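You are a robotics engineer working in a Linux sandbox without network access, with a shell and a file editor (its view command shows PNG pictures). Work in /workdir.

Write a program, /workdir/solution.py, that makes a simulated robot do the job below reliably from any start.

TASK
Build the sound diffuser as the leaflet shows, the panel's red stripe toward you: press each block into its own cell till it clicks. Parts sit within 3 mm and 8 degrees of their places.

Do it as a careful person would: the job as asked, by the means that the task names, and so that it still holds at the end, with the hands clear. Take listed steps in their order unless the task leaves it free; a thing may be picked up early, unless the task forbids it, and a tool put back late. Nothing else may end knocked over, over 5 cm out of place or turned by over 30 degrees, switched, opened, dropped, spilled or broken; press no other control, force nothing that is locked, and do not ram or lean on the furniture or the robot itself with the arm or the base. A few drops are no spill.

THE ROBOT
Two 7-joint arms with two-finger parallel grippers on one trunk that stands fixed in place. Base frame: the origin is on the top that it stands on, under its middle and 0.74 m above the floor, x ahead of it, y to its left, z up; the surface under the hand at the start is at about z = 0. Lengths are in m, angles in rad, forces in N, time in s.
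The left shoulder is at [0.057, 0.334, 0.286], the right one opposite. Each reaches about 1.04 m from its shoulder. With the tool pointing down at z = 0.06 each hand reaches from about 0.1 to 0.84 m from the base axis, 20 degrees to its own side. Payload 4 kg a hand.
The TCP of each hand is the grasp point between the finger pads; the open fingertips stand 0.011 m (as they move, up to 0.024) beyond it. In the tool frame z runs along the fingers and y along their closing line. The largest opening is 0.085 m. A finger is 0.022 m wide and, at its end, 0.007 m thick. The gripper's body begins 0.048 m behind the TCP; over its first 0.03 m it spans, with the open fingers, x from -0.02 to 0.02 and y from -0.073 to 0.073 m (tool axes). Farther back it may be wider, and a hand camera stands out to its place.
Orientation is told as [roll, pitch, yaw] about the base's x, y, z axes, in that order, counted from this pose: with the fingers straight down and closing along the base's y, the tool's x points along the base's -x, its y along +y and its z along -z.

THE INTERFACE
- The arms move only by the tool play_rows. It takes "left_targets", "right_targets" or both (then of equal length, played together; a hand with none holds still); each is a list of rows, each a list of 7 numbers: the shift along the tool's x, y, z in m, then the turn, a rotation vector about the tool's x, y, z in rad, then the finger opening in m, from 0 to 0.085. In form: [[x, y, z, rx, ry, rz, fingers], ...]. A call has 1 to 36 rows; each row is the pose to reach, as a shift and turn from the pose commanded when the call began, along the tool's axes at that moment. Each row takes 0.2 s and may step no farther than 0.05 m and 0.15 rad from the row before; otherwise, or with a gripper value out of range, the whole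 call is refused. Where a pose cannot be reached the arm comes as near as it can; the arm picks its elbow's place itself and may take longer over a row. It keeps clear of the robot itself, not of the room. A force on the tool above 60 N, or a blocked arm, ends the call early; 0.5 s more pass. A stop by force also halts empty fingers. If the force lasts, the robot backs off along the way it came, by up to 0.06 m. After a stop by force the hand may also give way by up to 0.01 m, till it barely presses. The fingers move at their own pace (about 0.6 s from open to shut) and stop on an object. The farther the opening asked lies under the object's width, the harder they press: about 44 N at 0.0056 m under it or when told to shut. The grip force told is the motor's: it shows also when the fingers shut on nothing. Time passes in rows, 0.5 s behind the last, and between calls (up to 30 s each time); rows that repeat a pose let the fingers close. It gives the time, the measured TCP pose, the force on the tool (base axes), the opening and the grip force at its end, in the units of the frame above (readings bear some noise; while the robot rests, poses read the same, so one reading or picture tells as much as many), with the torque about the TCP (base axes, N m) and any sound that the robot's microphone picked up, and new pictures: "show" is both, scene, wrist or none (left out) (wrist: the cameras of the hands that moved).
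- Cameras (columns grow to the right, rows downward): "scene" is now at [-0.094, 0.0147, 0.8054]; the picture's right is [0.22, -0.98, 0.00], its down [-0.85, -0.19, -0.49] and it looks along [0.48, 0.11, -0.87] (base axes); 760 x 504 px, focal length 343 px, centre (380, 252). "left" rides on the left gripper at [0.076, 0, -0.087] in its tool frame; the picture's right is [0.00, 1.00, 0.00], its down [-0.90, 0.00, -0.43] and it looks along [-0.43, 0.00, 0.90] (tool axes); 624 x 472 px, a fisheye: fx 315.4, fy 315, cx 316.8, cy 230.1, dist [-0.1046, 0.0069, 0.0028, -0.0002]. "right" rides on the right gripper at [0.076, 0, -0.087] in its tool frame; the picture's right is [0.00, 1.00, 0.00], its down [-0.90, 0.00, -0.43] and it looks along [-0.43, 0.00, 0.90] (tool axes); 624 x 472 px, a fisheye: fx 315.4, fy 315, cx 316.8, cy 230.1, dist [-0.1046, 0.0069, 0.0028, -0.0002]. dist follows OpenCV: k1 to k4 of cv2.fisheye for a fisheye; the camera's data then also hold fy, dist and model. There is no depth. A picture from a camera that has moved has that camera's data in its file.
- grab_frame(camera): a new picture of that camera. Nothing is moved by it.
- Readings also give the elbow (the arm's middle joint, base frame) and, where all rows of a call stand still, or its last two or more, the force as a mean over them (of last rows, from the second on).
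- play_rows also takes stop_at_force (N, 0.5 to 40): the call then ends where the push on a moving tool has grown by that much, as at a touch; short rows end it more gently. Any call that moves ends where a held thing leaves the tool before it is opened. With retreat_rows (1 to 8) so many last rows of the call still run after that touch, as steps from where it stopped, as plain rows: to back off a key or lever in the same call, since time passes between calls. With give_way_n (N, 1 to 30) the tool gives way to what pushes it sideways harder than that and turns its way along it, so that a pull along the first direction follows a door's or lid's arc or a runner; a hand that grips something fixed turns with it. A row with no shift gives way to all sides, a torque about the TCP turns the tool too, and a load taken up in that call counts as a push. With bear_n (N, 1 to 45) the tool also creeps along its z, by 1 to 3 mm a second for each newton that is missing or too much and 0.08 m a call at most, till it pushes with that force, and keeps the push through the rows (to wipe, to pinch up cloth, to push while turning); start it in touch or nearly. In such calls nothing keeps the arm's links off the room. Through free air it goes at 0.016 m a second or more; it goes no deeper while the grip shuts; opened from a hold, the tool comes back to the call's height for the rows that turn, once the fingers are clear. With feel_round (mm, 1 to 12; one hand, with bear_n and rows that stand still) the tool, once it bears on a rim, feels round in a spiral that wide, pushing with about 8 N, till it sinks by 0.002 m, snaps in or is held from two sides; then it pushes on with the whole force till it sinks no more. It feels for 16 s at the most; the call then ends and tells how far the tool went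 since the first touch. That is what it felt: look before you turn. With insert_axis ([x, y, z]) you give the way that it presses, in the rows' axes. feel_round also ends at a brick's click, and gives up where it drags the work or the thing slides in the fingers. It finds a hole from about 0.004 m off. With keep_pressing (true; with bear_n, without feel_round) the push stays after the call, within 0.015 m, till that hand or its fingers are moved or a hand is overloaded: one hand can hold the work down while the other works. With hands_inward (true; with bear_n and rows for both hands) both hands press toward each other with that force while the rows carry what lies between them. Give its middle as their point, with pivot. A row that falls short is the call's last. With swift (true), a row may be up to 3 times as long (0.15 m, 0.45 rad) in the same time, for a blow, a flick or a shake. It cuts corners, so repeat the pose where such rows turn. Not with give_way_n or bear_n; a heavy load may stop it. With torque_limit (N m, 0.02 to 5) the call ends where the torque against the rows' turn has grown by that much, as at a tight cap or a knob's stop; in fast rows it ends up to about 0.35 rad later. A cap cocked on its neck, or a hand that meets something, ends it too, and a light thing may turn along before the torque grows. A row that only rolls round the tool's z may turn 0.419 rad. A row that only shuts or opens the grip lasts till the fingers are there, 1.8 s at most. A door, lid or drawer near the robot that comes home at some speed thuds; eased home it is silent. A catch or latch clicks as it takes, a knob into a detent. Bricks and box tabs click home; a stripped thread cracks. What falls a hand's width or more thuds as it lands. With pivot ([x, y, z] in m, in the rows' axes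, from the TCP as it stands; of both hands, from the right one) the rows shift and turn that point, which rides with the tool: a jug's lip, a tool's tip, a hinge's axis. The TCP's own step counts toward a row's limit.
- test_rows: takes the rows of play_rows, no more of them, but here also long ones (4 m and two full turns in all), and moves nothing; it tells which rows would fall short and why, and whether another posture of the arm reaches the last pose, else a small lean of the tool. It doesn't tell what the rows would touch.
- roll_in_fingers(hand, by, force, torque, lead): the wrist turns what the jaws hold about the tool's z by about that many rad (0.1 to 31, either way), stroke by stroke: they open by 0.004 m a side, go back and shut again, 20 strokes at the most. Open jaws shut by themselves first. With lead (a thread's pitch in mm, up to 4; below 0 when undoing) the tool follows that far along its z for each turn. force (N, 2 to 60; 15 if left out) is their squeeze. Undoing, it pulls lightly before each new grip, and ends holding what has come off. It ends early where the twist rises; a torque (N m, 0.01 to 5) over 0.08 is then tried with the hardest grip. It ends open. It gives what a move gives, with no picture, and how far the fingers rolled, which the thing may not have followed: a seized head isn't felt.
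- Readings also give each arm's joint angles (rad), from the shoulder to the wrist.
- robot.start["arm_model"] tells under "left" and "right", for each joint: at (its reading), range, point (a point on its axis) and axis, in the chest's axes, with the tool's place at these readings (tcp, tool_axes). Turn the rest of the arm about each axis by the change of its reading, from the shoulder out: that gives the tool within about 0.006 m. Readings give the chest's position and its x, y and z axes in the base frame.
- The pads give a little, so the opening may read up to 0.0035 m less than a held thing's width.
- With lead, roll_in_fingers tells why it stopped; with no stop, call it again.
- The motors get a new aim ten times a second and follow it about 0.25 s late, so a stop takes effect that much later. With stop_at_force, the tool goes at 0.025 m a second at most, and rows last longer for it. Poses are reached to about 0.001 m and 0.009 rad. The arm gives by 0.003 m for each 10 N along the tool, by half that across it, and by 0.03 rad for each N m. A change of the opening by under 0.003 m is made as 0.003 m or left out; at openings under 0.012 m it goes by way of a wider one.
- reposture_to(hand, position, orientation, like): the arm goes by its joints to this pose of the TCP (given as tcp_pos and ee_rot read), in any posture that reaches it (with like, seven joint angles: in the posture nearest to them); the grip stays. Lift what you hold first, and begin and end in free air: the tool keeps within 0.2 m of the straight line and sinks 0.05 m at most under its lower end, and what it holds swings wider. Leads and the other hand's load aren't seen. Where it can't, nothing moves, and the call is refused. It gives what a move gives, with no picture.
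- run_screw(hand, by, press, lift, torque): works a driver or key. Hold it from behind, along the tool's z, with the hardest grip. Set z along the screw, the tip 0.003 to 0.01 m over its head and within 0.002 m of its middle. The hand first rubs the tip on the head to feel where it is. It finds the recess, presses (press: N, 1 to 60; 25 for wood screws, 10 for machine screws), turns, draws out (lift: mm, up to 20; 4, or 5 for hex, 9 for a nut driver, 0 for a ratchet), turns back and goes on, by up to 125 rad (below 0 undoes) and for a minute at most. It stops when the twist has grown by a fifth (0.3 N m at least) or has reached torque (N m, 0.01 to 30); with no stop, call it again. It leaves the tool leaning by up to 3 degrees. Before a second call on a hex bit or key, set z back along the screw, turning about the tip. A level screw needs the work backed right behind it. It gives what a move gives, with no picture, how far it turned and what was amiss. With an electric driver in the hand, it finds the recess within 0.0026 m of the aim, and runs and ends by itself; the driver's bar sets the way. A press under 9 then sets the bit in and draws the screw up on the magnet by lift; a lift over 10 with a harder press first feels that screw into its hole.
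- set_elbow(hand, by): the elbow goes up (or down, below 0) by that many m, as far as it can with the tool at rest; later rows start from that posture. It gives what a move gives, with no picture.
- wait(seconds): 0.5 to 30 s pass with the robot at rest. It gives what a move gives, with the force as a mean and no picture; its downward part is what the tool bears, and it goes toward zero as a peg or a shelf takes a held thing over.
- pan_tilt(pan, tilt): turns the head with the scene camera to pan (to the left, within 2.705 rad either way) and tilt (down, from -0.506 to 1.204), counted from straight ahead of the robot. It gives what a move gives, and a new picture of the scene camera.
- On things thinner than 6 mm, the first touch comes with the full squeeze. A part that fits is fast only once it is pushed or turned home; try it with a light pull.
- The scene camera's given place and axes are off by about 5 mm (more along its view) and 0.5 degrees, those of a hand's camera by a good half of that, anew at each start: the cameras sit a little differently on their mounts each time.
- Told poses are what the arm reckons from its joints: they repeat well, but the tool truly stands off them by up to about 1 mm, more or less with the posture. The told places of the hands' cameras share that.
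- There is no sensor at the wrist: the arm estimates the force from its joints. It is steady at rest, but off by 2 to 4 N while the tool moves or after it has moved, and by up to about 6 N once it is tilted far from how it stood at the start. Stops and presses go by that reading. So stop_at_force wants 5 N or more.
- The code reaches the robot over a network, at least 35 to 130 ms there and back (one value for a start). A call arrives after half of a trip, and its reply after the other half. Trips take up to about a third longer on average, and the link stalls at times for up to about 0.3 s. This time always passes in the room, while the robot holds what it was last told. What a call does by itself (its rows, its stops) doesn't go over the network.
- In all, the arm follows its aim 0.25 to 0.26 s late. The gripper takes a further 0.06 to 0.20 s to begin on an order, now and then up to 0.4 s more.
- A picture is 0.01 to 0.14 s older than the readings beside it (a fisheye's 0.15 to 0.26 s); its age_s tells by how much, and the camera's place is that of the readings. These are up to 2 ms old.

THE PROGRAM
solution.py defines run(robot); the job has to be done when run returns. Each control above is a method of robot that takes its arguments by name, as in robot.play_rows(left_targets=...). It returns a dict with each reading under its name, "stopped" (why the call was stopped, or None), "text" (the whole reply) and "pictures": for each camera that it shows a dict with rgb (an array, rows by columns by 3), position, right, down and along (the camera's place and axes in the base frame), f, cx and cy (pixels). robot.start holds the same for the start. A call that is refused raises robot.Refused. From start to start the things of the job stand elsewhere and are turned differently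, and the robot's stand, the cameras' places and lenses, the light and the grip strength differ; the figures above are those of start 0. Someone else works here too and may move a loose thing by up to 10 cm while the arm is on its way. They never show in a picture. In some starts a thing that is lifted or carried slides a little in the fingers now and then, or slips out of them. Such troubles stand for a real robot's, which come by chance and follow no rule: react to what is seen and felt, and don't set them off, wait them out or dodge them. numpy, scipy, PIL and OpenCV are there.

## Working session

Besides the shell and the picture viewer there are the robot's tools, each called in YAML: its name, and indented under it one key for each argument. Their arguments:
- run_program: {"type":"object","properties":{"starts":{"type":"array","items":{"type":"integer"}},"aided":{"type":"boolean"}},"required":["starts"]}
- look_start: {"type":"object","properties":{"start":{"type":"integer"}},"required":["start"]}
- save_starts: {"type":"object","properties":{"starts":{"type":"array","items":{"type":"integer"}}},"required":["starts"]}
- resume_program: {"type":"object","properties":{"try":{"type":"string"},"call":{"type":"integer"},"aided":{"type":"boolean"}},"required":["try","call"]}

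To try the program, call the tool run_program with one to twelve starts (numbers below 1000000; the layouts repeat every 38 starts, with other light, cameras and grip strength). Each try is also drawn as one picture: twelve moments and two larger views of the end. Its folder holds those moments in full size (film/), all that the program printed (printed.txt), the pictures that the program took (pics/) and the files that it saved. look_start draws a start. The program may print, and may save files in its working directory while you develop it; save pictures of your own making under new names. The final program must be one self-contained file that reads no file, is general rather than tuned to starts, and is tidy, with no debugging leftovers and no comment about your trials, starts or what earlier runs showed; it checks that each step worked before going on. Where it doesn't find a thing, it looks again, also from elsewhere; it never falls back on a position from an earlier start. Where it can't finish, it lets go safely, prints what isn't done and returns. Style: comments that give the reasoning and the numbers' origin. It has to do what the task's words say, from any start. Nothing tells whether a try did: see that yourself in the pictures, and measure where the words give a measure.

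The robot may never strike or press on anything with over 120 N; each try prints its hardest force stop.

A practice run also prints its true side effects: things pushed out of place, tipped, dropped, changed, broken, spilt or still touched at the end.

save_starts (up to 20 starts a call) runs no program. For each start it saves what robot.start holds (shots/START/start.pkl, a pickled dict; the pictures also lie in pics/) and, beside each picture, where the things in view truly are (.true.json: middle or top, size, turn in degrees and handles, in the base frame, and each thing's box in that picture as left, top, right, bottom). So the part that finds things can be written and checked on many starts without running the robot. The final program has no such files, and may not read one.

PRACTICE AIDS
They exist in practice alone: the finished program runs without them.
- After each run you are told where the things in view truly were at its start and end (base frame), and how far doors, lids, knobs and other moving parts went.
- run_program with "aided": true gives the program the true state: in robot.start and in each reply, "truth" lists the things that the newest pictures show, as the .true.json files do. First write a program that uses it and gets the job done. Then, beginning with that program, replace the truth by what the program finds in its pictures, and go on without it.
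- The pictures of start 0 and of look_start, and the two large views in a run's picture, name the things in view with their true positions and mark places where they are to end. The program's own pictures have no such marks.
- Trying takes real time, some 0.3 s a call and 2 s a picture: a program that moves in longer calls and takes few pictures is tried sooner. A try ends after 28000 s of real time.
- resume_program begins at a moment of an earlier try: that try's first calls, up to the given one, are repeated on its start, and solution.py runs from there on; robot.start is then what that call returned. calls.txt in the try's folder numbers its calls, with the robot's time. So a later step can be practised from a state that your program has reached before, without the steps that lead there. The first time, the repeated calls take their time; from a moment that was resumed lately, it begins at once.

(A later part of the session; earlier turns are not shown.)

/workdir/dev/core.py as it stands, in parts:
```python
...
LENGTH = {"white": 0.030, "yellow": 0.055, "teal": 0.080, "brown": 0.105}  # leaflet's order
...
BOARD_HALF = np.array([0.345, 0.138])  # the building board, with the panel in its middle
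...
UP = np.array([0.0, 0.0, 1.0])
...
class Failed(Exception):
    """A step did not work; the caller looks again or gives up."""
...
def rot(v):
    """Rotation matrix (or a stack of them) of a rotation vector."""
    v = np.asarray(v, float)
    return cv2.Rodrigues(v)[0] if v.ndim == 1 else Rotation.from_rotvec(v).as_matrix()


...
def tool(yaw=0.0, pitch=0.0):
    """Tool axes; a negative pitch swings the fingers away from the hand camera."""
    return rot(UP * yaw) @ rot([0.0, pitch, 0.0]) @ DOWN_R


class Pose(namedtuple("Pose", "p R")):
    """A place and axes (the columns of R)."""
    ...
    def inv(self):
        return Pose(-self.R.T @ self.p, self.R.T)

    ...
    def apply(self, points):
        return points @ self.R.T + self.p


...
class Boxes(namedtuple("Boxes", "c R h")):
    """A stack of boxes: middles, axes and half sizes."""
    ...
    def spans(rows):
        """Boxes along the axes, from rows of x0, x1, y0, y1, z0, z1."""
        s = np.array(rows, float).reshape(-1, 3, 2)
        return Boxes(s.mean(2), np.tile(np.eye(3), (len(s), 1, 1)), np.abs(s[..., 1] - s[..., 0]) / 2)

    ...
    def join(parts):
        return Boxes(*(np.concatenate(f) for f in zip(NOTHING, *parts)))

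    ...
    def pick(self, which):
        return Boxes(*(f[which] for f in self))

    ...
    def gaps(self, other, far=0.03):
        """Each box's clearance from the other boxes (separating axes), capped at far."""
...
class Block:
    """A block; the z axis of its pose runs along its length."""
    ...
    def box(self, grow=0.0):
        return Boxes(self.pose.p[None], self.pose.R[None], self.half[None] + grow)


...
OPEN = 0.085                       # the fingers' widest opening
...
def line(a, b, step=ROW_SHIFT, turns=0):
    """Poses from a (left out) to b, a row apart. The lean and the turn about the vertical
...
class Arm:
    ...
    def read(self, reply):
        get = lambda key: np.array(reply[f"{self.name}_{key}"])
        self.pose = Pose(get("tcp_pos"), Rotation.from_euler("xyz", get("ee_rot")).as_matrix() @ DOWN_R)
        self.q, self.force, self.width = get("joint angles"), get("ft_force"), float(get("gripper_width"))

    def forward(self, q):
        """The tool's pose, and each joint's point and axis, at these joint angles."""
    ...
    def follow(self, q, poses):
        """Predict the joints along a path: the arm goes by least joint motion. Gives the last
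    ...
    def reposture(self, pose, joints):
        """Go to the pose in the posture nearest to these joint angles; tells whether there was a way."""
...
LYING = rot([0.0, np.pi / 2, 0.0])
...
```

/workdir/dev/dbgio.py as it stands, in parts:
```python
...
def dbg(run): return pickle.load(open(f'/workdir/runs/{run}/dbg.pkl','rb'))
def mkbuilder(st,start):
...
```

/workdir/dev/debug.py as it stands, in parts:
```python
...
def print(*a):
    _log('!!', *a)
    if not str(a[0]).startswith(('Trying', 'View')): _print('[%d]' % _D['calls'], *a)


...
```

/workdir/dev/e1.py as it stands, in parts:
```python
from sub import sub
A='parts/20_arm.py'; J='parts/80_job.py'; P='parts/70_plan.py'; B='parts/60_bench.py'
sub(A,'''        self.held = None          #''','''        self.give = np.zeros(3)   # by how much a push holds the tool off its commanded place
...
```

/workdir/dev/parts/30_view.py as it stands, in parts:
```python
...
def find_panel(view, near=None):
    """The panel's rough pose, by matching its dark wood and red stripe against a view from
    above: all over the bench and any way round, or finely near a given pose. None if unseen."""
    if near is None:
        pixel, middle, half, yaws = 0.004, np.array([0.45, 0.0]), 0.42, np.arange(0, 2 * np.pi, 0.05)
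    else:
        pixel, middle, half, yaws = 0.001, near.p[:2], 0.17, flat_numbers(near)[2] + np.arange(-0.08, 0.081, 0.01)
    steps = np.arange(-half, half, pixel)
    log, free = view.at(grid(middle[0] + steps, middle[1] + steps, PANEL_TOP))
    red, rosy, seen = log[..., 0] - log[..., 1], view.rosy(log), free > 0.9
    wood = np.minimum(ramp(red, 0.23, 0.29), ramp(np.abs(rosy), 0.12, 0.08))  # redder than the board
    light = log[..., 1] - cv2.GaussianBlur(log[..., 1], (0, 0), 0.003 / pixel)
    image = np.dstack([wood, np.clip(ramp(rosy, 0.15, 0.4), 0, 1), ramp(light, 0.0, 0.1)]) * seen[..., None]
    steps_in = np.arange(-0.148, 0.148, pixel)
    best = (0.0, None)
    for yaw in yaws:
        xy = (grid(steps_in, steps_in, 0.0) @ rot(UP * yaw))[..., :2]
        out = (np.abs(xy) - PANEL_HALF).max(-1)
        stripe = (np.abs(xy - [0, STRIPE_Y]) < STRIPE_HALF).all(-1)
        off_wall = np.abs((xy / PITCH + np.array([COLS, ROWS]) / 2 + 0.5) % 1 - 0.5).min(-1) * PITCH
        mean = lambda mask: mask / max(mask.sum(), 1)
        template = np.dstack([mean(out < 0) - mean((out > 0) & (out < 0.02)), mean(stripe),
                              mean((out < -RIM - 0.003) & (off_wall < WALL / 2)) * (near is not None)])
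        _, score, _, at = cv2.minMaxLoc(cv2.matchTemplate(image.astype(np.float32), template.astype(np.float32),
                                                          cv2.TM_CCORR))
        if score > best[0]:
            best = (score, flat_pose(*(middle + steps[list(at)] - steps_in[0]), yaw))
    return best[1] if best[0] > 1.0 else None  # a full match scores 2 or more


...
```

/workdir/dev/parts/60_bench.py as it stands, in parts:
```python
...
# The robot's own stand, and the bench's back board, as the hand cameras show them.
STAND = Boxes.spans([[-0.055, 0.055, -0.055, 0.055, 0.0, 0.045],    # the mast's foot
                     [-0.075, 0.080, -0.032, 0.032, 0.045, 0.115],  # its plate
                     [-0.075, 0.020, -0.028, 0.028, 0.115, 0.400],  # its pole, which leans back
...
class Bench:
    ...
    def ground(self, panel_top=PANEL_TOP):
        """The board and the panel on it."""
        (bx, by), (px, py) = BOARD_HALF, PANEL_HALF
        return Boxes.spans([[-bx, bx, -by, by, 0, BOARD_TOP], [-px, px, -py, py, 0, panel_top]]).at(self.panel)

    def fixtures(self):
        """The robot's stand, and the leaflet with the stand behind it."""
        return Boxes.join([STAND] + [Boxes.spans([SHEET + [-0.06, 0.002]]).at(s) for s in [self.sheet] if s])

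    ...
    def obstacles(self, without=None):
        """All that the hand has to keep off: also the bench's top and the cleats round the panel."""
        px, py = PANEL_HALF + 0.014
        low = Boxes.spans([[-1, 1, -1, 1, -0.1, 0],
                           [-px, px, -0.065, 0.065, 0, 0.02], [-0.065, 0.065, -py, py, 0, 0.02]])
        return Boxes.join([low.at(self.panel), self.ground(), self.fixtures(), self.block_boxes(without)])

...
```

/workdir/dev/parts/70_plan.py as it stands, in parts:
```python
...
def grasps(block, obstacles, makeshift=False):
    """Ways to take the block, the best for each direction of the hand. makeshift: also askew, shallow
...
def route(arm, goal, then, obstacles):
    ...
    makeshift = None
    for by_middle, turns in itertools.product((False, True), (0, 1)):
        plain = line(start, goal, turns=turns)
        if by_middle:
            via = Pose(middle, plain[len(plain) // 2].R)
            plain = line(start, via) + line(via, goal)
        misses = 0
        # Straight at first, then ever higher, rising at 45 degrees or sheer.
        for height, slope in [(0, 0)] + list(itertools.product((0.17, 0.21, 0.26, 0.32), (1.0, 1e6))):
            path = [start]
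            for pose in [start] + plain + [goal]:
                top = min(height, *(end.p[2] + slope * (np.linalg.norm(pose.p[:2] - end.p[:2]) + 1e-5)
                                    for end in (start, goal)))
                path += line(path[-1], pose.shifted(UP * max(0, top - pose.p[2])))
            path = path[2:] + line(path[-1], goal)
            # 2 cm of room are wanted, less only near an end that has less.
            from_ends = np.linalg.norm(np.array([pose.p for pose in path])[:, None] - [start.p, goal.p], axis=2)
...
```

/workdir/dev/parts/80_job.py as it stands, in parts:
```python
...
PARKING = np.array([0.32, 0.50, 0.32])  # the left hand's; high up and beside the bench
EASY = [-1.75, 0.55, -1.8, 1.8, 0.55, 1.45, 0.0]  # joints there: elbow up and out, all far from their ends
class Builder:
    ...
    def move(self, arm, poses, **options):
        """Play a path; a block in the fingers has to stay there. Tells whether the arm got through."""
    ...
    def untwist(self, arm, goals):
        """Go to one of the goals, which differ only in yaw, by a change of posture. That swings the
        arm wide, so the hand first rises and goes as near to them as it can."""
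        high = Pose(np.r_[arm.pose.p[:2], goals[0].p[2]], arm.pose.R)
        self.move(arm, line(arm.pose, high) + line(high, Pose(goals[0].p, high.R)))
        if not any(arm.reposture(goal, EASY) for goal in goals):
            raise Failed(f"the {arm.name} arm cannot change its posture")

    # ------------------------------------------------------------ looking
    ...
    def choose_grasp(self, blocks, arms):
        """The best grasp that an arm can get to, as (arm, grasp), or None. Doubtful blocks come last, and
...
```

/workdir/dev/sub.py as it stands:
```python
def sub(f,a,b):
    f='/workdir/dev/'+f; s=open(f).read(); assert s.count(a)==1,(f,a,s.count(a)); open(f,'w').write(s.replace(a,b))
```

View /workdir/dev/v.jpg

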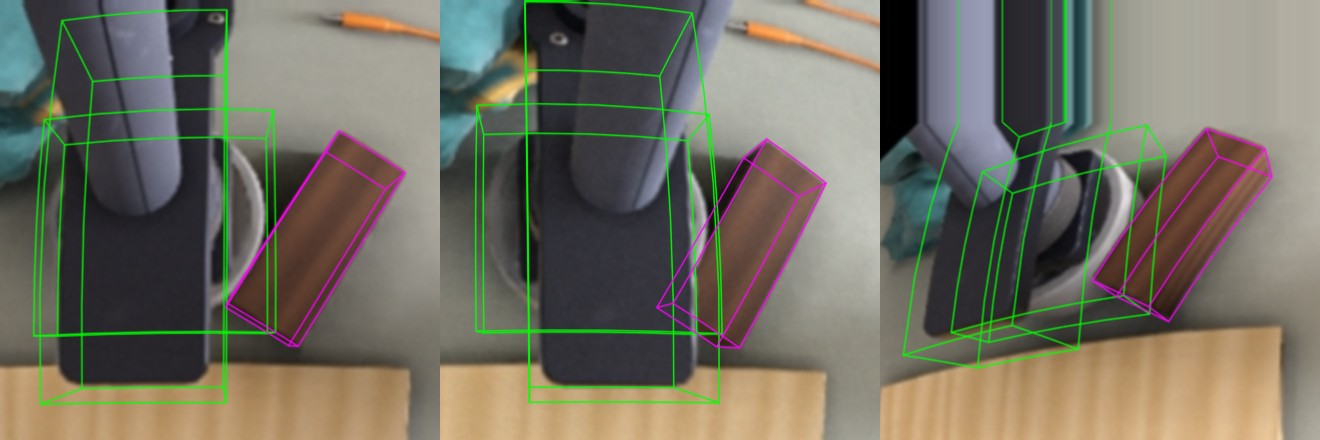

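```bash
cd /workdir/dev; python - <<'E'
from sub import sub
sub('parts/60_bench.py','''STAND = Boxes.spans([[-0.055, 0.055, -0.055, 0.055, 0.0, 0.045],    # the mast's foot
''','''STAND = Boxes.spans([[-0.053, 0.053, -0.030, 0.030, 0.0, 0.045],    # the mast's round foot, in three parts
                     [-0.044, 0.044, -0.044, 0.044, 0.0, 0.045],
                     [-0.030, 0.030, -0.053, 0.053, 0.0, 0.045],
''')
sub('parts/30_view.py','# a full match scores 2 or more','# in full view the panel scores about 2')
sub('parts/70_plan.py','(0.17, 0.21, 0.26, 0.32)','(0.14, 0.17, 0.21, 0.26, 0.32)')
sub('parts/80_job.py','''        self.move(arm, line(arm.pose, high) + line(high, Pose(goals[0].p, high.R)))
        if not any(arm.reposture(goal, EASY) for goal in goals):
            raise Failed(f"the {arm.name} arm cannot change its posture")
''','''        self.move(arm, line(arm.pose, high))
        for start in [Pose(goals[0].p, high.R)] + goals:  # whether there is a way depends on the wrist's turn
            self.move(arm, line(arm.pose, start))
            if any(arm.reposture(goal, EASY) for goal in goals):
                return
        raise Failed(f"the {arm.name} arm cannot change its posture")
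''')
E
./build.sh; cat > t_dead.py <<'E'
from dbgio import *
import sys,time
d=dbg('015_start67'); st=d['states'][max(d['states'])]
S0=[s for k,s in sorted(d['states'].items())]
def mk():
    b=mkbuilder(st,67); b.bench.loose=[]; b.vain=[]
    for a in b.arms:
        q=np.array(EASY); g=Pose(PARKING*[1,a.side,1],tool(a.side*3.0)); a.q=a.follow(q,line(a.forward(q)[0],g))[0]; a.pose=g; a.width=OPEN; a.ease=lambda:None
    b.parked=set(b.arms); return b
if __name__=='__main__':
  b=mk(); rng=np.random.default_rng(int(sys.argv[1]))
  if sys.argv[1]=='0':
    c,p,f=st['loose'][0]; k=Block(c,Pose(*p)); b.bench.loose=[k]; print('case67',k.pose.p*1e3,len(grasps(k,b.bench.obstacles(k))),len(grasps(k,b.bench.obstacles(k),True)),bool(b.choose_grasp([k],b.arms)))
  xs=np.arange(-.06,.97,.05); ys=np.arange(.39,-.38,-.05)[int(sys.argv[1])::2]
  for y in ys:
    row=''
    for x in xs:
        col=rng.choice(list(LENGTH)); R=rot(UP*rng.uniform(0,6.3))@(LYING if col!='white' else np.eye(3))
        z=.019 if col!='white' else .015; on=(np.abs(b.bench.panel.inv().apply(np.array([x,y,0]))[:2])<BOARD_HALF).all()
        k=Block(col,Pose(np.array([x,y,z+.009*on+.0001]),R)); b.bench.loose=[k]
        if k.box().gaps(Boxes.join([b.bench.fixtures(),b.bench.ground().pick([1])]))[0]<0: row+='#'; continue
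        c=b.choose_grasp([k],b.arms); row+=c[0].name[0] if c else 'X'
    print('%5.2f'%y,row,flush=True)
E
(timeout 560 python t_dead.py 1 > /tmp/d1.out 2>&1 &); timeout 560 python t_dead.py 0 > /tmp/d0.out 2>&1; sleep 5; cat /tmp/d0.out /tmp/d1.out | sort -rn
```

```text
 0.39 l###lllllllllllllllll
 0.34 X####llllllllllllllll
 0.29 X####llllllllllllllll
 0.24 rllrrlrrlllllllllllll
 0.19 rrrrlrlllllllllllllll
 0.14 rrrrrlrlllrllllllllll
 0.09 Xrrlrlr######llllllll
 0.04 ###rlrr######llllrrll
case67 [ 6.  77.1 19. ] 3 140 False
-0.01 ####rlr######rllrrrrr
-0.06 r##llrl######rrrrlrrl
-0.11 llllllr######rllrrrlr
-0.16 llllrrrlrrrrr####r#r#
-0.21 lllrlrrrlrrrr########
-0.26 Xr##lrrlrrrrr########
-0.31 X####rrlrrrlrlX#X####
-0.36 ######r##############
```

```bash
cd /workdir/dev && ls && wc -l core.py && awk 'length>120' core.py | wc -l && grep -n "dbg\|truth\|open(" core.py | head; timeout 500 python t_fake.py 4 2>&1 | tail -5 | cut -c1-200
```

```text
bad0.pkl
bad1.pkl
build.sh
col.py
common.py
core.py
dbgio.py
debug.py
debug_panel.py
e1.py
f0.log
f1.log
fall.pkl
held.pkl
kin_test.py
layouts.pkl
layouts38.pkl
lg.sh
mini.py
mk.sh
mklay.log
mklay.py
mklay38.py
o0.jpg
o19.jpg
parts
parts_013
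parts_014
sheet.py
sheet0.jpg
sheet12.jpg
sheet18.jpg
sheet2.py
sheet24.jpg
sheet30.jpg
sheet36.jpg
sheet6.jpg
sub.py
t1.py
t_cal.py
t_dbg.py
t_dead.py
t_f.py
t_f18.py
t_fake.py
t_fall.py
t_fit.py
t_glare.py
t_head.py
t_held.py
t_held2.py
t_held3.py
t_leaf.py
t_load.py
t_look.py
t_loop.py
t_mast.py
t_meas.py
t_noway.py
t_osc.py
t_pan.py
t_panel.py
t_phantom.py
t_prof.py
t_replay.py
t_rest.py
t_round.py
t_s2.py
t_s3.py
t_s4.py
t_scale.py
t_surv.py
t_surv2.py
t_surv3.py
t_surv4.py
t_survey.py
v.jpg
v.png
v2.jpg
view.py
1801 core.py
0
4 seated 17 takes 35 parks 6 pics 109 rep 2 elb 31 calls 424 t 1053 cpu 23 {}
```

```bash
cd /workdir && cp dev/core.py solution.py && python -c "import ast;ast.parse(open('solution.py').read())" && sed -n 1,420p solution.py
```

```text
"""Build the sound diffuser: press every block into the panel's cell that the leaflet shows for it.

1. The head camera finds the panel. Each hand camera is then calibrated on the panel's grid of cells,
   because the mounting error that it is told with is larger than a block's play in its cell.
2. The hand cameras look over the bench. They read the plan from the leaflet and find the blocks, by
   fitting boxes of the known sizes to colours and edges.
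3. The colours are done in the leaflet's order, from the shortest blocks to the tallest. A block goes in
   foot first, held by its head, so one that lies is first stood up at a free place and taken again.
4. The hand looks again just before each grasp, and once more over the cell to see how the block sits
   in the fingers. It goes down till it touches and presses till the click is heard.
5. When a step fails, the hand is freed, the bench is looked over again and the work goes on from what
   is seen. That covers blocks that have been moved, have slipped or have fallen on the panel.

Lengths are in m, angles in rad and forces in N; places are in the base frame unless told otherwise.
"""
import itertools
from collections import Counter, namedtuple

import cv2
import numpy as np
from scipy.optimize import least_squares
from scipy.spatial.transform import Rotation
from scipy.special import ndtr

# ---------------------------------------------------------------- the kit
# The kit's sizes were measured in close pictures of the parts. Where the parts are is always
# taken from the pictures.
SIDE = 0.038                      # every block is this square
LENGTH = {"white": 0.030, "yellow": 0.055, "teal": 0.080, "brown": 0.105}  # leaflet's order
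COUNT = {"white": 5, "yellow": 4, "teal": 4, "brown": 4}                   # leaflet's parts list
CHAMFER, BEVEL = 0.0018, 0.0008   # round a block's foot, and round its head; only the foot clicks in
COLS, ROWS = 5, 4                 # cells along the stripe, and away from it
PITCH, WALL, RIM = 0.042, 0.003, 0.012                  # so a block has 0.5 mm of play each way
BOARD_TOP, CELL_FLOOR, PANEL_TOP = 0.009, 0.027, 0.039  # heights over the bench
PANEL_HALF = np.array([COLS, ROWS]) * PITCH / 2 - WALL / 2 + RIM
BOARD_HALF = np.array([0.345, 0.138])  # the building board, with the panel in its middle
STRIPE_HALF = np.array([0.030, 0.0035])

UP = np.array([0.0, 0.0, 1.0])
DOWN_R = np.diag([-1.0, 1.0, -1.0])    # the tool's axes at roll = pitch = yaw = 0


class Failed(Exception):
    """A step did not work; the caller looks again or gives up."""


# ---------------------------------------------------------------- poses and boxes
def unit(v):
    return v / (np.linalg.norm(v, axis=-1, keepdims=True) + 1e-12)


def rot(v):
    """Rotation matrix (or a stack of them) of a rotation vector."""
    v = np.asarray(v, float)
    return cv2.Rodrigues(v)[0] if v.ndim == 1 else Rotation.from_rotvec(v).as_matrix()


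def rotvec(R):
    return Rotation.from_matrix(R).as_rotvec()


def angle(Ra, Rb):
    return float(np.arccos(np.clip((np.trace(Ra.T @ Rb) - 1) / 2, -1, 1)))


def swing(a, b):
    """Rotation vector of the shortest turn from direction a to direction b."""
    n = np.cross(a, b)
    return unit(n) * np.arctan2(np.linalg.norm(n), a @ b)


def tool(yaw=0.0, pitch=0.0):
    """Tool axes; a negative pitch swings the fingers away from the hand camera."""
    return rot(UP * yaw) @ rot([0.0, pitch, 0.0]) @ DOWN_R


class Pose(namedtuple("Pose", "p R")):
    """A place and axes (the columns of R)."""

    def __matmul__(self, other):
        return Pose(self.p + self.R @ other.p, self.R @ other.R)

    def inv(self):
        return Pose(-self.R.T @ self.p, self.R.T)

    def shifted(self, d):
        return Pose(self.p + d, self.R)

    def apply(self, points):
        return points @ self.R.T + self.p


CORNERS = np.array(list(itertools.product((-1.0, 1.0), repeat=3)))


class Boxes(namedtuple("Boxes", "c R h")):
    """A stack of boxes: middles, axes and half sizes."""

    @staticmethod
    def spans(rows):
        """Boxes along the axes, from rows of x0, x1, y0, y1, z0, z1."""
        s = np.array(rows, float).reshape(-1, 3, 2)
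        return Boxes(s.mean(2), np.tile(np.eye(3), (len(s), 1, 1)), np.abs(s[..., 1] - s[..., 0]) / 2)

    @staticmethod
    def join(parts):
        return Boxes(*(np.concatenate(f) for f in zip(NOTHING, *parts)))

    @staticmethod
    def bars(a, b, radius):
        """Square bars from the points a to the points b."""
        z = unit(b - a)
        x = unit(np.cross(z, [0.6, 0.8, 0.01]))
        h = np.c_[np.full((len(z), 2), radius), np.linalg.norm(b - a, axis=1) / 2 + radius / 2]
        return Boxes((a + b) / 2, np.stack([x, np.cross(z, x), z], -1), h)

    def pick(self, which):
        return Boxes(*(f[which] for f in self))

    def at(self, *poses):
        """These boxes carried to each of the poses, pose by pose."""
        p, R = np.array([a.p for a in poses]), np.array([a.R for a in poses])
        return Boxes((p[:, None] + np.einsum("nij,mj->nmi", R, self.c)).reshape(-1, 3),
                     (R[:, None] @ self.R[None]).reshape(-1, 3, 3), np.tile(self.h, (len(p), 1)))

    def corners(self):
        return self.c[:, None] + np.einsum("nij,nkj->nki", self.R, CORNERS * self.h[:, None])

    def gaps(self, other, far=0.03):
        """Each box's clearance from the other boxes (separating axes), capped at far."""
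        out = np.full(len(self.c), far)
        reach = [np.einsum("nij,nj->ni", np.abs(b.R), b.h) for b in (self, other)]
        near = np.abs(self.c[:, None] - other.c[None]) < reach[0][:, None] + reach[1][None] + far
        i, j = np.nonzero(near.all(2))
        if len(i):
            A, B = self.R[i].transpose(0, 2, 1), other.R[j].transpose(0, 2, 1)
            axes = np.concatenate([A, B, unit(np.cross(A[:, :, None], B[:, None])).reshape(-1, 9, 3)], 1)
            gap = (np.abs(axes @ (other.c[j] - self.c[i])[..., None])
                   - np.abs(axes @ self.R[i]) @ self.h[i][..., None]
                   - np.abs(axes @ other.R[j]) @ other.h[j][..., None])[..., 0]
            gap[np.linalg.norm(axes, axis=2) < 0.5] = -1.0  # parallel edges give no axis
            np.minimum.at(out, i, gap.max(1))
        return out

    def hide(self, eye, points):
        """Which of the points lie behind one of the boxes, seen from the eye."""
        o = np.einsum("nji,nj->ni", self.R, eye - self.c)[:, None]
        d = np.einsum("nji,mj->nmi", self.R, points - eye) + 1e-12
        a, b = (-self.h[:, None] - o) / d, (self.h[:, None] - o) / d
        enter, leave = np.minimum(a, b).max(2), np.maximum(a, b).min(2)
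        return ((enter < leave) & (enter < 0.995) & (leave > 0)).any(0)


NOTHING = Boxes.spans([])


def half_size(colour):
    return np.array([SIDE, SIDE, LENGTH[colour]]) / 2


class Block:
    """A block; the z axis of its pose runs along its length."""

    def __init__(self, colour, pose, heading=0.0):
        self.colour, self.pose, self.half = colour, pose, half_size(colour)
        self.heading = heading   # evidence that z points to its head (above 0) or to its foot
        self.seen_from = np.inf  # from how far off its pose was measured
        self.sure = 2.0          # how surely it is a block; see Patch.support

    def foot_toward(self, direction):
        """Whether an end points that way and has been seen to be the foot."""
        way = self.pose.R[:, 2] @ direction
        return abs(way) > 0.2 and self.heading * np.sign(way) < -0.5

    def box(self, grow=0.0):
        return Boxes(self.pose.p[None], self.pose.R[None], self.half[None] + grow)


# ---------------------------------------------------------------- the hand and the arm
OPEN = 0.085                       # the fingers' widest opening
ROW_SHIFT, ROW_TURN = 0.045, 0.14  # just under what one row may step
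WRIST = 0.31                       # from the TCP back to the wrist's middle (arm model)
LINK_RADIUS = 0.05                 # the links' thickness in the pictures, rounded up
EASY_SWING = 0.8                   # rad; with the elbow so far out, all joints have room both ways
PADS, PALM = [0, 1, 3, 4], [2, 5, 6]  # which of the hand's boxes its own camera sees


def tip_reach(opening):
    """How far the fingertips stand beyond the TCP: they swing on links 57 mm long,
    from 24 mm when shut to 11 mm when open."""
    return 0.0243 - 0.057 + np.sqrt(0.057 ** 2 - (opening / 2 - 0.006) ** 2)


def pad_reach(opening):
    """From the TCP to where the pads grip: half a pad's width short of the fingertips."""
    return tip_reach(opening) - 0.011


def hand_boxes(opening):
    """The hand's outline in the tool's axes, measured with the other hand's camera."""
    y, t = opening / 2, tip_reach(opening)
    rows = []
    for s in (-1, 1):
        rows += [[-0.011, 0.011, s * y, s * (y + 0.0075), t - 0.038, t],              # pad
                 [-0.009, 0.009, s * y, s * (y + 0.014), t - 0.040, t - 0.005],        # its back
                 [-0.017, 0.017, s * y, s * (y + 0.033), t - 0.062, t - 0.038]]        # knuckle
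    wide = max(0.069, y + 0.033)
    rows += [[-0.020, 0.020, -wide, wide, -0.100, -0.048],       # palm and links
             [-0.040, 0.040, -0.040, 0.040, -WRIST, -0.098],     # housing and wrist
             [-0.053, -0.030, -0.020, 0.020, -0.122, -0.084],    # plug box
             [0.035, 0.102, -0.020, 0.020, -0.128, -0.084],      # hand camera
             [0.035, 0.082, -0.047, 0.047, -0.172, -0.134]]      # sensor head
    return Boxes.spans(rows)


def line(a, b, step=ROW_SHIFT, turns=0):
    """Poses from a (left out) to b, a row apart. The lean and the turn about the vertical
    change evenly, so the fingers keep pointing downward; turns adds whole turns, to go
    the other way round."""
    leans = [swing(-UP, x.R[:, 2]) for x in (a, b)]
    yaws = [rotvec(rot(-lean) @ x.R @ DOWN_R)[2] for lean, x in zip(leans, (a, b))]
    turn = (yaws[1] - yaws[0] + np.pi) % (2 * np.pi) - np.pi
    turn -= np.copysign(2 * np.pi * turns, turn)
    lean = np.linalg.norm(leans[1] - leans[0])
    n = int(max(np.linalg.norm(b.p - a.p) / step, (np.hypot(turn, lean) + 0.3 * lean) / ROW_TURN)) + 1
    return [Pose(a.p + (b.p - a.p) * k, rot(leans[0] + (leans[1] - leans[0]) * k) @ tool(yaws[0] + turn * k))
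            for k in np.arange(1, n + 1) / n]


class Arm:
    """One arm: its kinematics, its latest readings and what it holds."""

    def __init__(self, robot, name):
        self.robot, self.name = robot, name
        self.side = 1.0 if name == "left" else -1.0
        model, chest = robot.start["arm_model"][name], np.array(robot.start["chest position"])
        self.zero, self.range = np.array(model["at"]), np.array(model["range"])
        self.points, self.axes = np.array(model["point"]) + chest, unit(np.array(model["axis"]))
        self.tcp = Pose(np.array(model["tcp"]) + chest, np.array(model["tool_axes"]).T)
        self.shoulder = self.points[1]
        self.read(robot.start)
        self.opening = OPEN       # the opening last asked
        self.arrived = True       # whether the last move reached its goal
        self.clicked = False      # whether a click has been heard since this was last reset
        self.give = np.zeros(3)   # by how much a push holds the tool off its commanded place
        self.held = None          # the Block in the fingers, its pose in the tool's axes
        self.camera_error = None  # see calibrate

    def read(self, reply):
        get = lambda key: np.array(reply[f"{self.name}_{key}"])
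        self.pose = Pose(get("tcp_pos"), Rotation.from_euler("xyz", get("ee_rot")).as_matrix() @ DOWN_R)
        self.q, self.force, self.width = get("joint angles"), get("ft_force"), float(get("gripper_width"))

    def forward(self, q):
        """The tool's pose, and each joint's point and axis, at these joint angles."""
        R, t, points, axes = np.eye(3), np.zeros(3), np.empty((7, 3)), np.empty((7, 3))
        for i in range(7):
            points[i], axes[i] = R @ self.points[i] + t, R @ self.axes[i]
            R = R @ rot(self.axes[i] * (q[i] - self.zero[i]))
            t = points[i] - R @ self.points[i]
        return Pose(t, R) @ self.tcp, points, axes

    def follow(self, q, poses):
        """Predict the joints along a path: the arm goes by least joint motion. Gives the last
        joint angles and the links' points for each pose, or None where the path comes near a
        joint's end (the arm would then swing its elbow far out to make up for it)."""
        margin = np.array([0.15, 0.15, 0.15, 0.04, 0.15, 0.08, 0.15])
        low = np.minimum(self.range[:, 0] + margin, q - 0.01)
        high = np.maximum(self.range[:, 1] - margin, q + 0.01)
        low[3] = min(0.25, q[3] - 0.01)  # a nearly straight elbow follows badly
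        links = []
        now, points, axes = self.forward(q)
        for goal in poses:
            for _ in range(8):  # damped least squares, to the accuracy of the arm itself
                error = np.r_[goal.p - now.p, cv2.Rodrigues(goal.R @ now.R.T)[0][:, 0]]
                if np.abs(error[:3]).max() < 0.001 and np.abs(error[3:]).max() < 0.004:
                    break
                J = np.vstack([np.cross(axes, now.p - points).T, axes.T])
                step = J.T @ np.linalg.solve(J @ J.T + 1e-5 * np.eye(6), error)
                q = q + step * min(1.0, 0.12 / np.abs(step).max())
                now, points, axes = self.forward(q)
            else:
                return None
            if (q < low).any() or (q > high).any():
                return None
            links.append(points[[1, 3, 5]])
        return q, np.array(links)

    def boxes(self, q=None):
        """The arm's links and its hand, where they are now or at these joint angles."""
        pose, points, _ = self.forward(self.q if q is None else q)
        return Boxes.bars(points[[1, 3]], points[[3, 5]], LINK_RADIUS), hand_boxes(self.width).at(pose)

    def elbow(self, q):
        """How far the elbow is swung outward from the top of its circle (rad), and by how much it
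        would sink between the top and the circle's side."""
        shoulder, elbow, wrist = self.forward(q)[1][[1, 3, 5]]
        axis = unit(wrist - shoulder)
        top = UP - axis * axis[2]
        up, out = (elbow - shoulder) @ unit(top), (elbow - shoulder) @ unit(np.cross(top, axis)) * self.side
        return np.arctan2(out, up), np.hypot(out, up) * np.linalg.norm(top)

    def stretch(self, pose):
        """At this pose, the distance from shoulder to wrist and how far the wrist bends with the elbow at ease."""
        upper, fore = np.linalg.norm(np.diff(self.points[[1, 3, 5]], axis=0), axis=1)
        axis = pose.p - pose.R[:, 2] * WRIST - self.shoulder
        far = np.linalg.norm(axis)
        axis, along = axis / far, np.clip((far ** 2 + fore ** 2 - upper ** 2) / (2 * far * fore), -1, 1)
        elbow = rot(axis * -self.side * EASY_SWING) @ unit(UP - axis * axis[2])
        return far, np.arccos((axis * along - elbow * np.sqrt(1 - along ** 2)) @ pose.R[:, 2])

    def awkward(self, q):
        """Whether the elbow has drifted over the top, or a joint has turned over or toward its end."""
        return self.elbow(q)[0] < 0.05 or min(q[1], q[5]) < 0 or np.abs(q[[0, 2, 4]]).max() > 2.7

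    def ease(self):
        """Swing the elbow back if it has drifted 0.3 rad or more from its ease; the tool stays at rest."""
        swung, drop = self.elbow(self.q)
        if 0.05 < swung < 0.5 or swung > 1.25:
            self.read(self.robot.set_elbow(hand=self.name, by=float(drop * (np.cos(EASY_SWING) - np.cos(swung)))))

    def reposture(self, pose, joints):
        """Go to the pose in the posture nearest to these joint angles; tells whether there was a way."""
        turn = Rotation.from_matrix(pose.R @ DOWN_R).as_euler("xyz").tolist()
        try:
            self.read(self.robot.reposture_to(hand=self.name, position=pose.p.tolist(), orientation=turn, like=joints))
        except self.robot.Refused:
            return False
        return True

    def play(self, poses, opening=None, hold=0, **options):
        """Go through the poses, then stand for hold rows; gives why it was stopped, or None. Rows count
        from the pose last commanded. Unless the tool is pushing, that is taken to be the measured one,
        so errors cannot add up."""
        self.opening = self.opening if opening is None else opening
        poses = list(poses) + [(poses or [self.pose])[-1]] * hold
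        while True:
            aim = self.pose.shifted(self.give)
            poses[:1] = line(aim, poses[0], step=0.049)
            rows, back = [], aim.inv()
            for pose in poses[:36]:
                local = back @ pose
                row = np.r_[local.p, rotvec(local.R), self.opening]
                if rows and np.linalg.norm(row[3:6] - rows[-1][3:6]) > 0.149:
                    break  # far from the call's first pose, rotation vectors step wider
                rows.append(row)
            targets = {f"{self.name}_targets": np.round(rows, 6).tolist()}
            reply = self.robot.play_rows(**targets, show="none", **options)
            self.read(reply)
            self.clicked |= "snap" in str(reply.get("heard"))
            goal, poses = poses[len(rows) - 1], poses[len(rows):]
            short = goal.p - self.pose.p
            # A light push holds the tool off by some mm; farther off, the pose was out of reach.
            self.arrived = np.linalg.norm(short) < 0.012 and angle(goal.R, self.pose.R) < 0.06
            self.give = short * ("stop_at_force" in options and not reply["stopped"] and np.linalg.norm(short) > 0.004)
            if reply["stopped"] or not self.arrived or not poses:
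                return reply["stopped"]


# ---------------------------------------------------------------- pictures
def ramp(x, zero, one):
    """Evidence from -1 to 1 that is 0 at x = zero and 1 at x = one."""
    return np.clip((x - zero) / (one - zero), -1, 1)


def lookup(image, uv):
    """The image's values at pixel places of any shape; 0 outside it."""
    flat = uv.reshape(-1, 2).astype(np.float32)
    padded = np.vstack([flat, np.zeros((-len(flat) % 256, 2), np.float32)]).reshape(-1, 256, 2)
    out = cv2.remap(image, padded, None, cv2.INTER_LINEAR)
    return out.reshape((-1,) + image.shape[2:])[:len(flat)].reshape(uv.shape[:-1] + image.shape[2:])


def fill_hull(mask, uv, value):
    hull = cv2.convexHull(np.clip(uv.reshape(-1, 2), -2000, 2000).astype(np.float32))
    cv2.fillConvexPoly(mask, np.round(hull * 4).astype(np.int32), value, shift=2)


def grid(xs, ys, z):
    x, y = np.meshgrid(xs, ys)
    return np.stack([x, y, np.full_like(x, z)], -1)


class View:
    """A picture with its camera. Colours are logarithms, so shade only shifts them."""

    def __init__(self, picture, arm=None, arms=NOTHING):
        """arm: the one that carries the camera. arms: boxes round the rest of both arms."""
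        self.arms = arms
        self.lens = {k: v for k, v in picture.items() if k != "rgb"}
        axes = np.stack([picture[k] for k in ("right", "down", "along")], 1)
        self.told = Pose(np.array(picture["position"], float), Rotation.from_matrix(axes).as_matrix())
        self.log = np.log(cv2.GaussianBlur(picture["rgb"].astype(np.float32), (0, 0), 0.6) + 4)
        self.mount(np.zeros(6))
        # free: 1 where the room shows, 0.5 on the pads, 0 on the rest of the hand and off the lens.
        self.free = np.ones(self.log.shape[:2], np.float32)
        if arm is not None:
            lens, (rows, cols) = self.lens, self.free.shape
            pixels = grid(np.arange(1.0, cols, 3), np.arange(1.0, rows, 3), 0.0)[..., :2]
            bent = (pixels - [lens["cx"], lens["cy"]]) / [lens["f"], lens["fy"]]
            rays = cv2.fisheye.undistortPoints(bent, np.eye(3), np.array(lens["dist"], float)).reshape(-1, 2)
            rays = self.told.apply(np.c_[rays, np.ones(len(rays))])
            hand = hand_boxes(arm.width).at(arm.pose)
            pads, rest = (hand.pick(part).hide(self.told.p, rays).reshape(bent.shape[:2]) for part in (PADS, PALM))
            rest |= np.linalg.norm(bent, axis=-1) > 0.95  # the fisheye's black rim
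            self.free = cv2.erode(cv2.resize(np.float32((1 - 0.5 * pads) * ~rest), (cols, rows)), np.ones((5, 5)))
        # Bench, board and panel are all equally rosy, so their median takes out the colour cast.
        log, free = self.at(grid(np.arange(0.1, 0.9, 0.01), np.arange(-0.17, 0.3, 0.01), 0.0))
        rosy = self.rosy(log[free > 0.9], 0.0)
        self.cast = float(np.median(rosy)) if len(rosy) > 20 else -0.05

    def mount(self, error):
        """Allow for the camera's mounting error: a shift and a turn in its own axes."""
        self.pose = self.told @ Pose(error[:3], rot(error[3:]))

    def project(self, points):
        d = (points - self.pose.p) @ self.pose.R
        lens = self.lens
        if lens.get("model") == "fisheye":
            r = np.hypot(d[..., 0], d[..., 1]) + 1e-12
```

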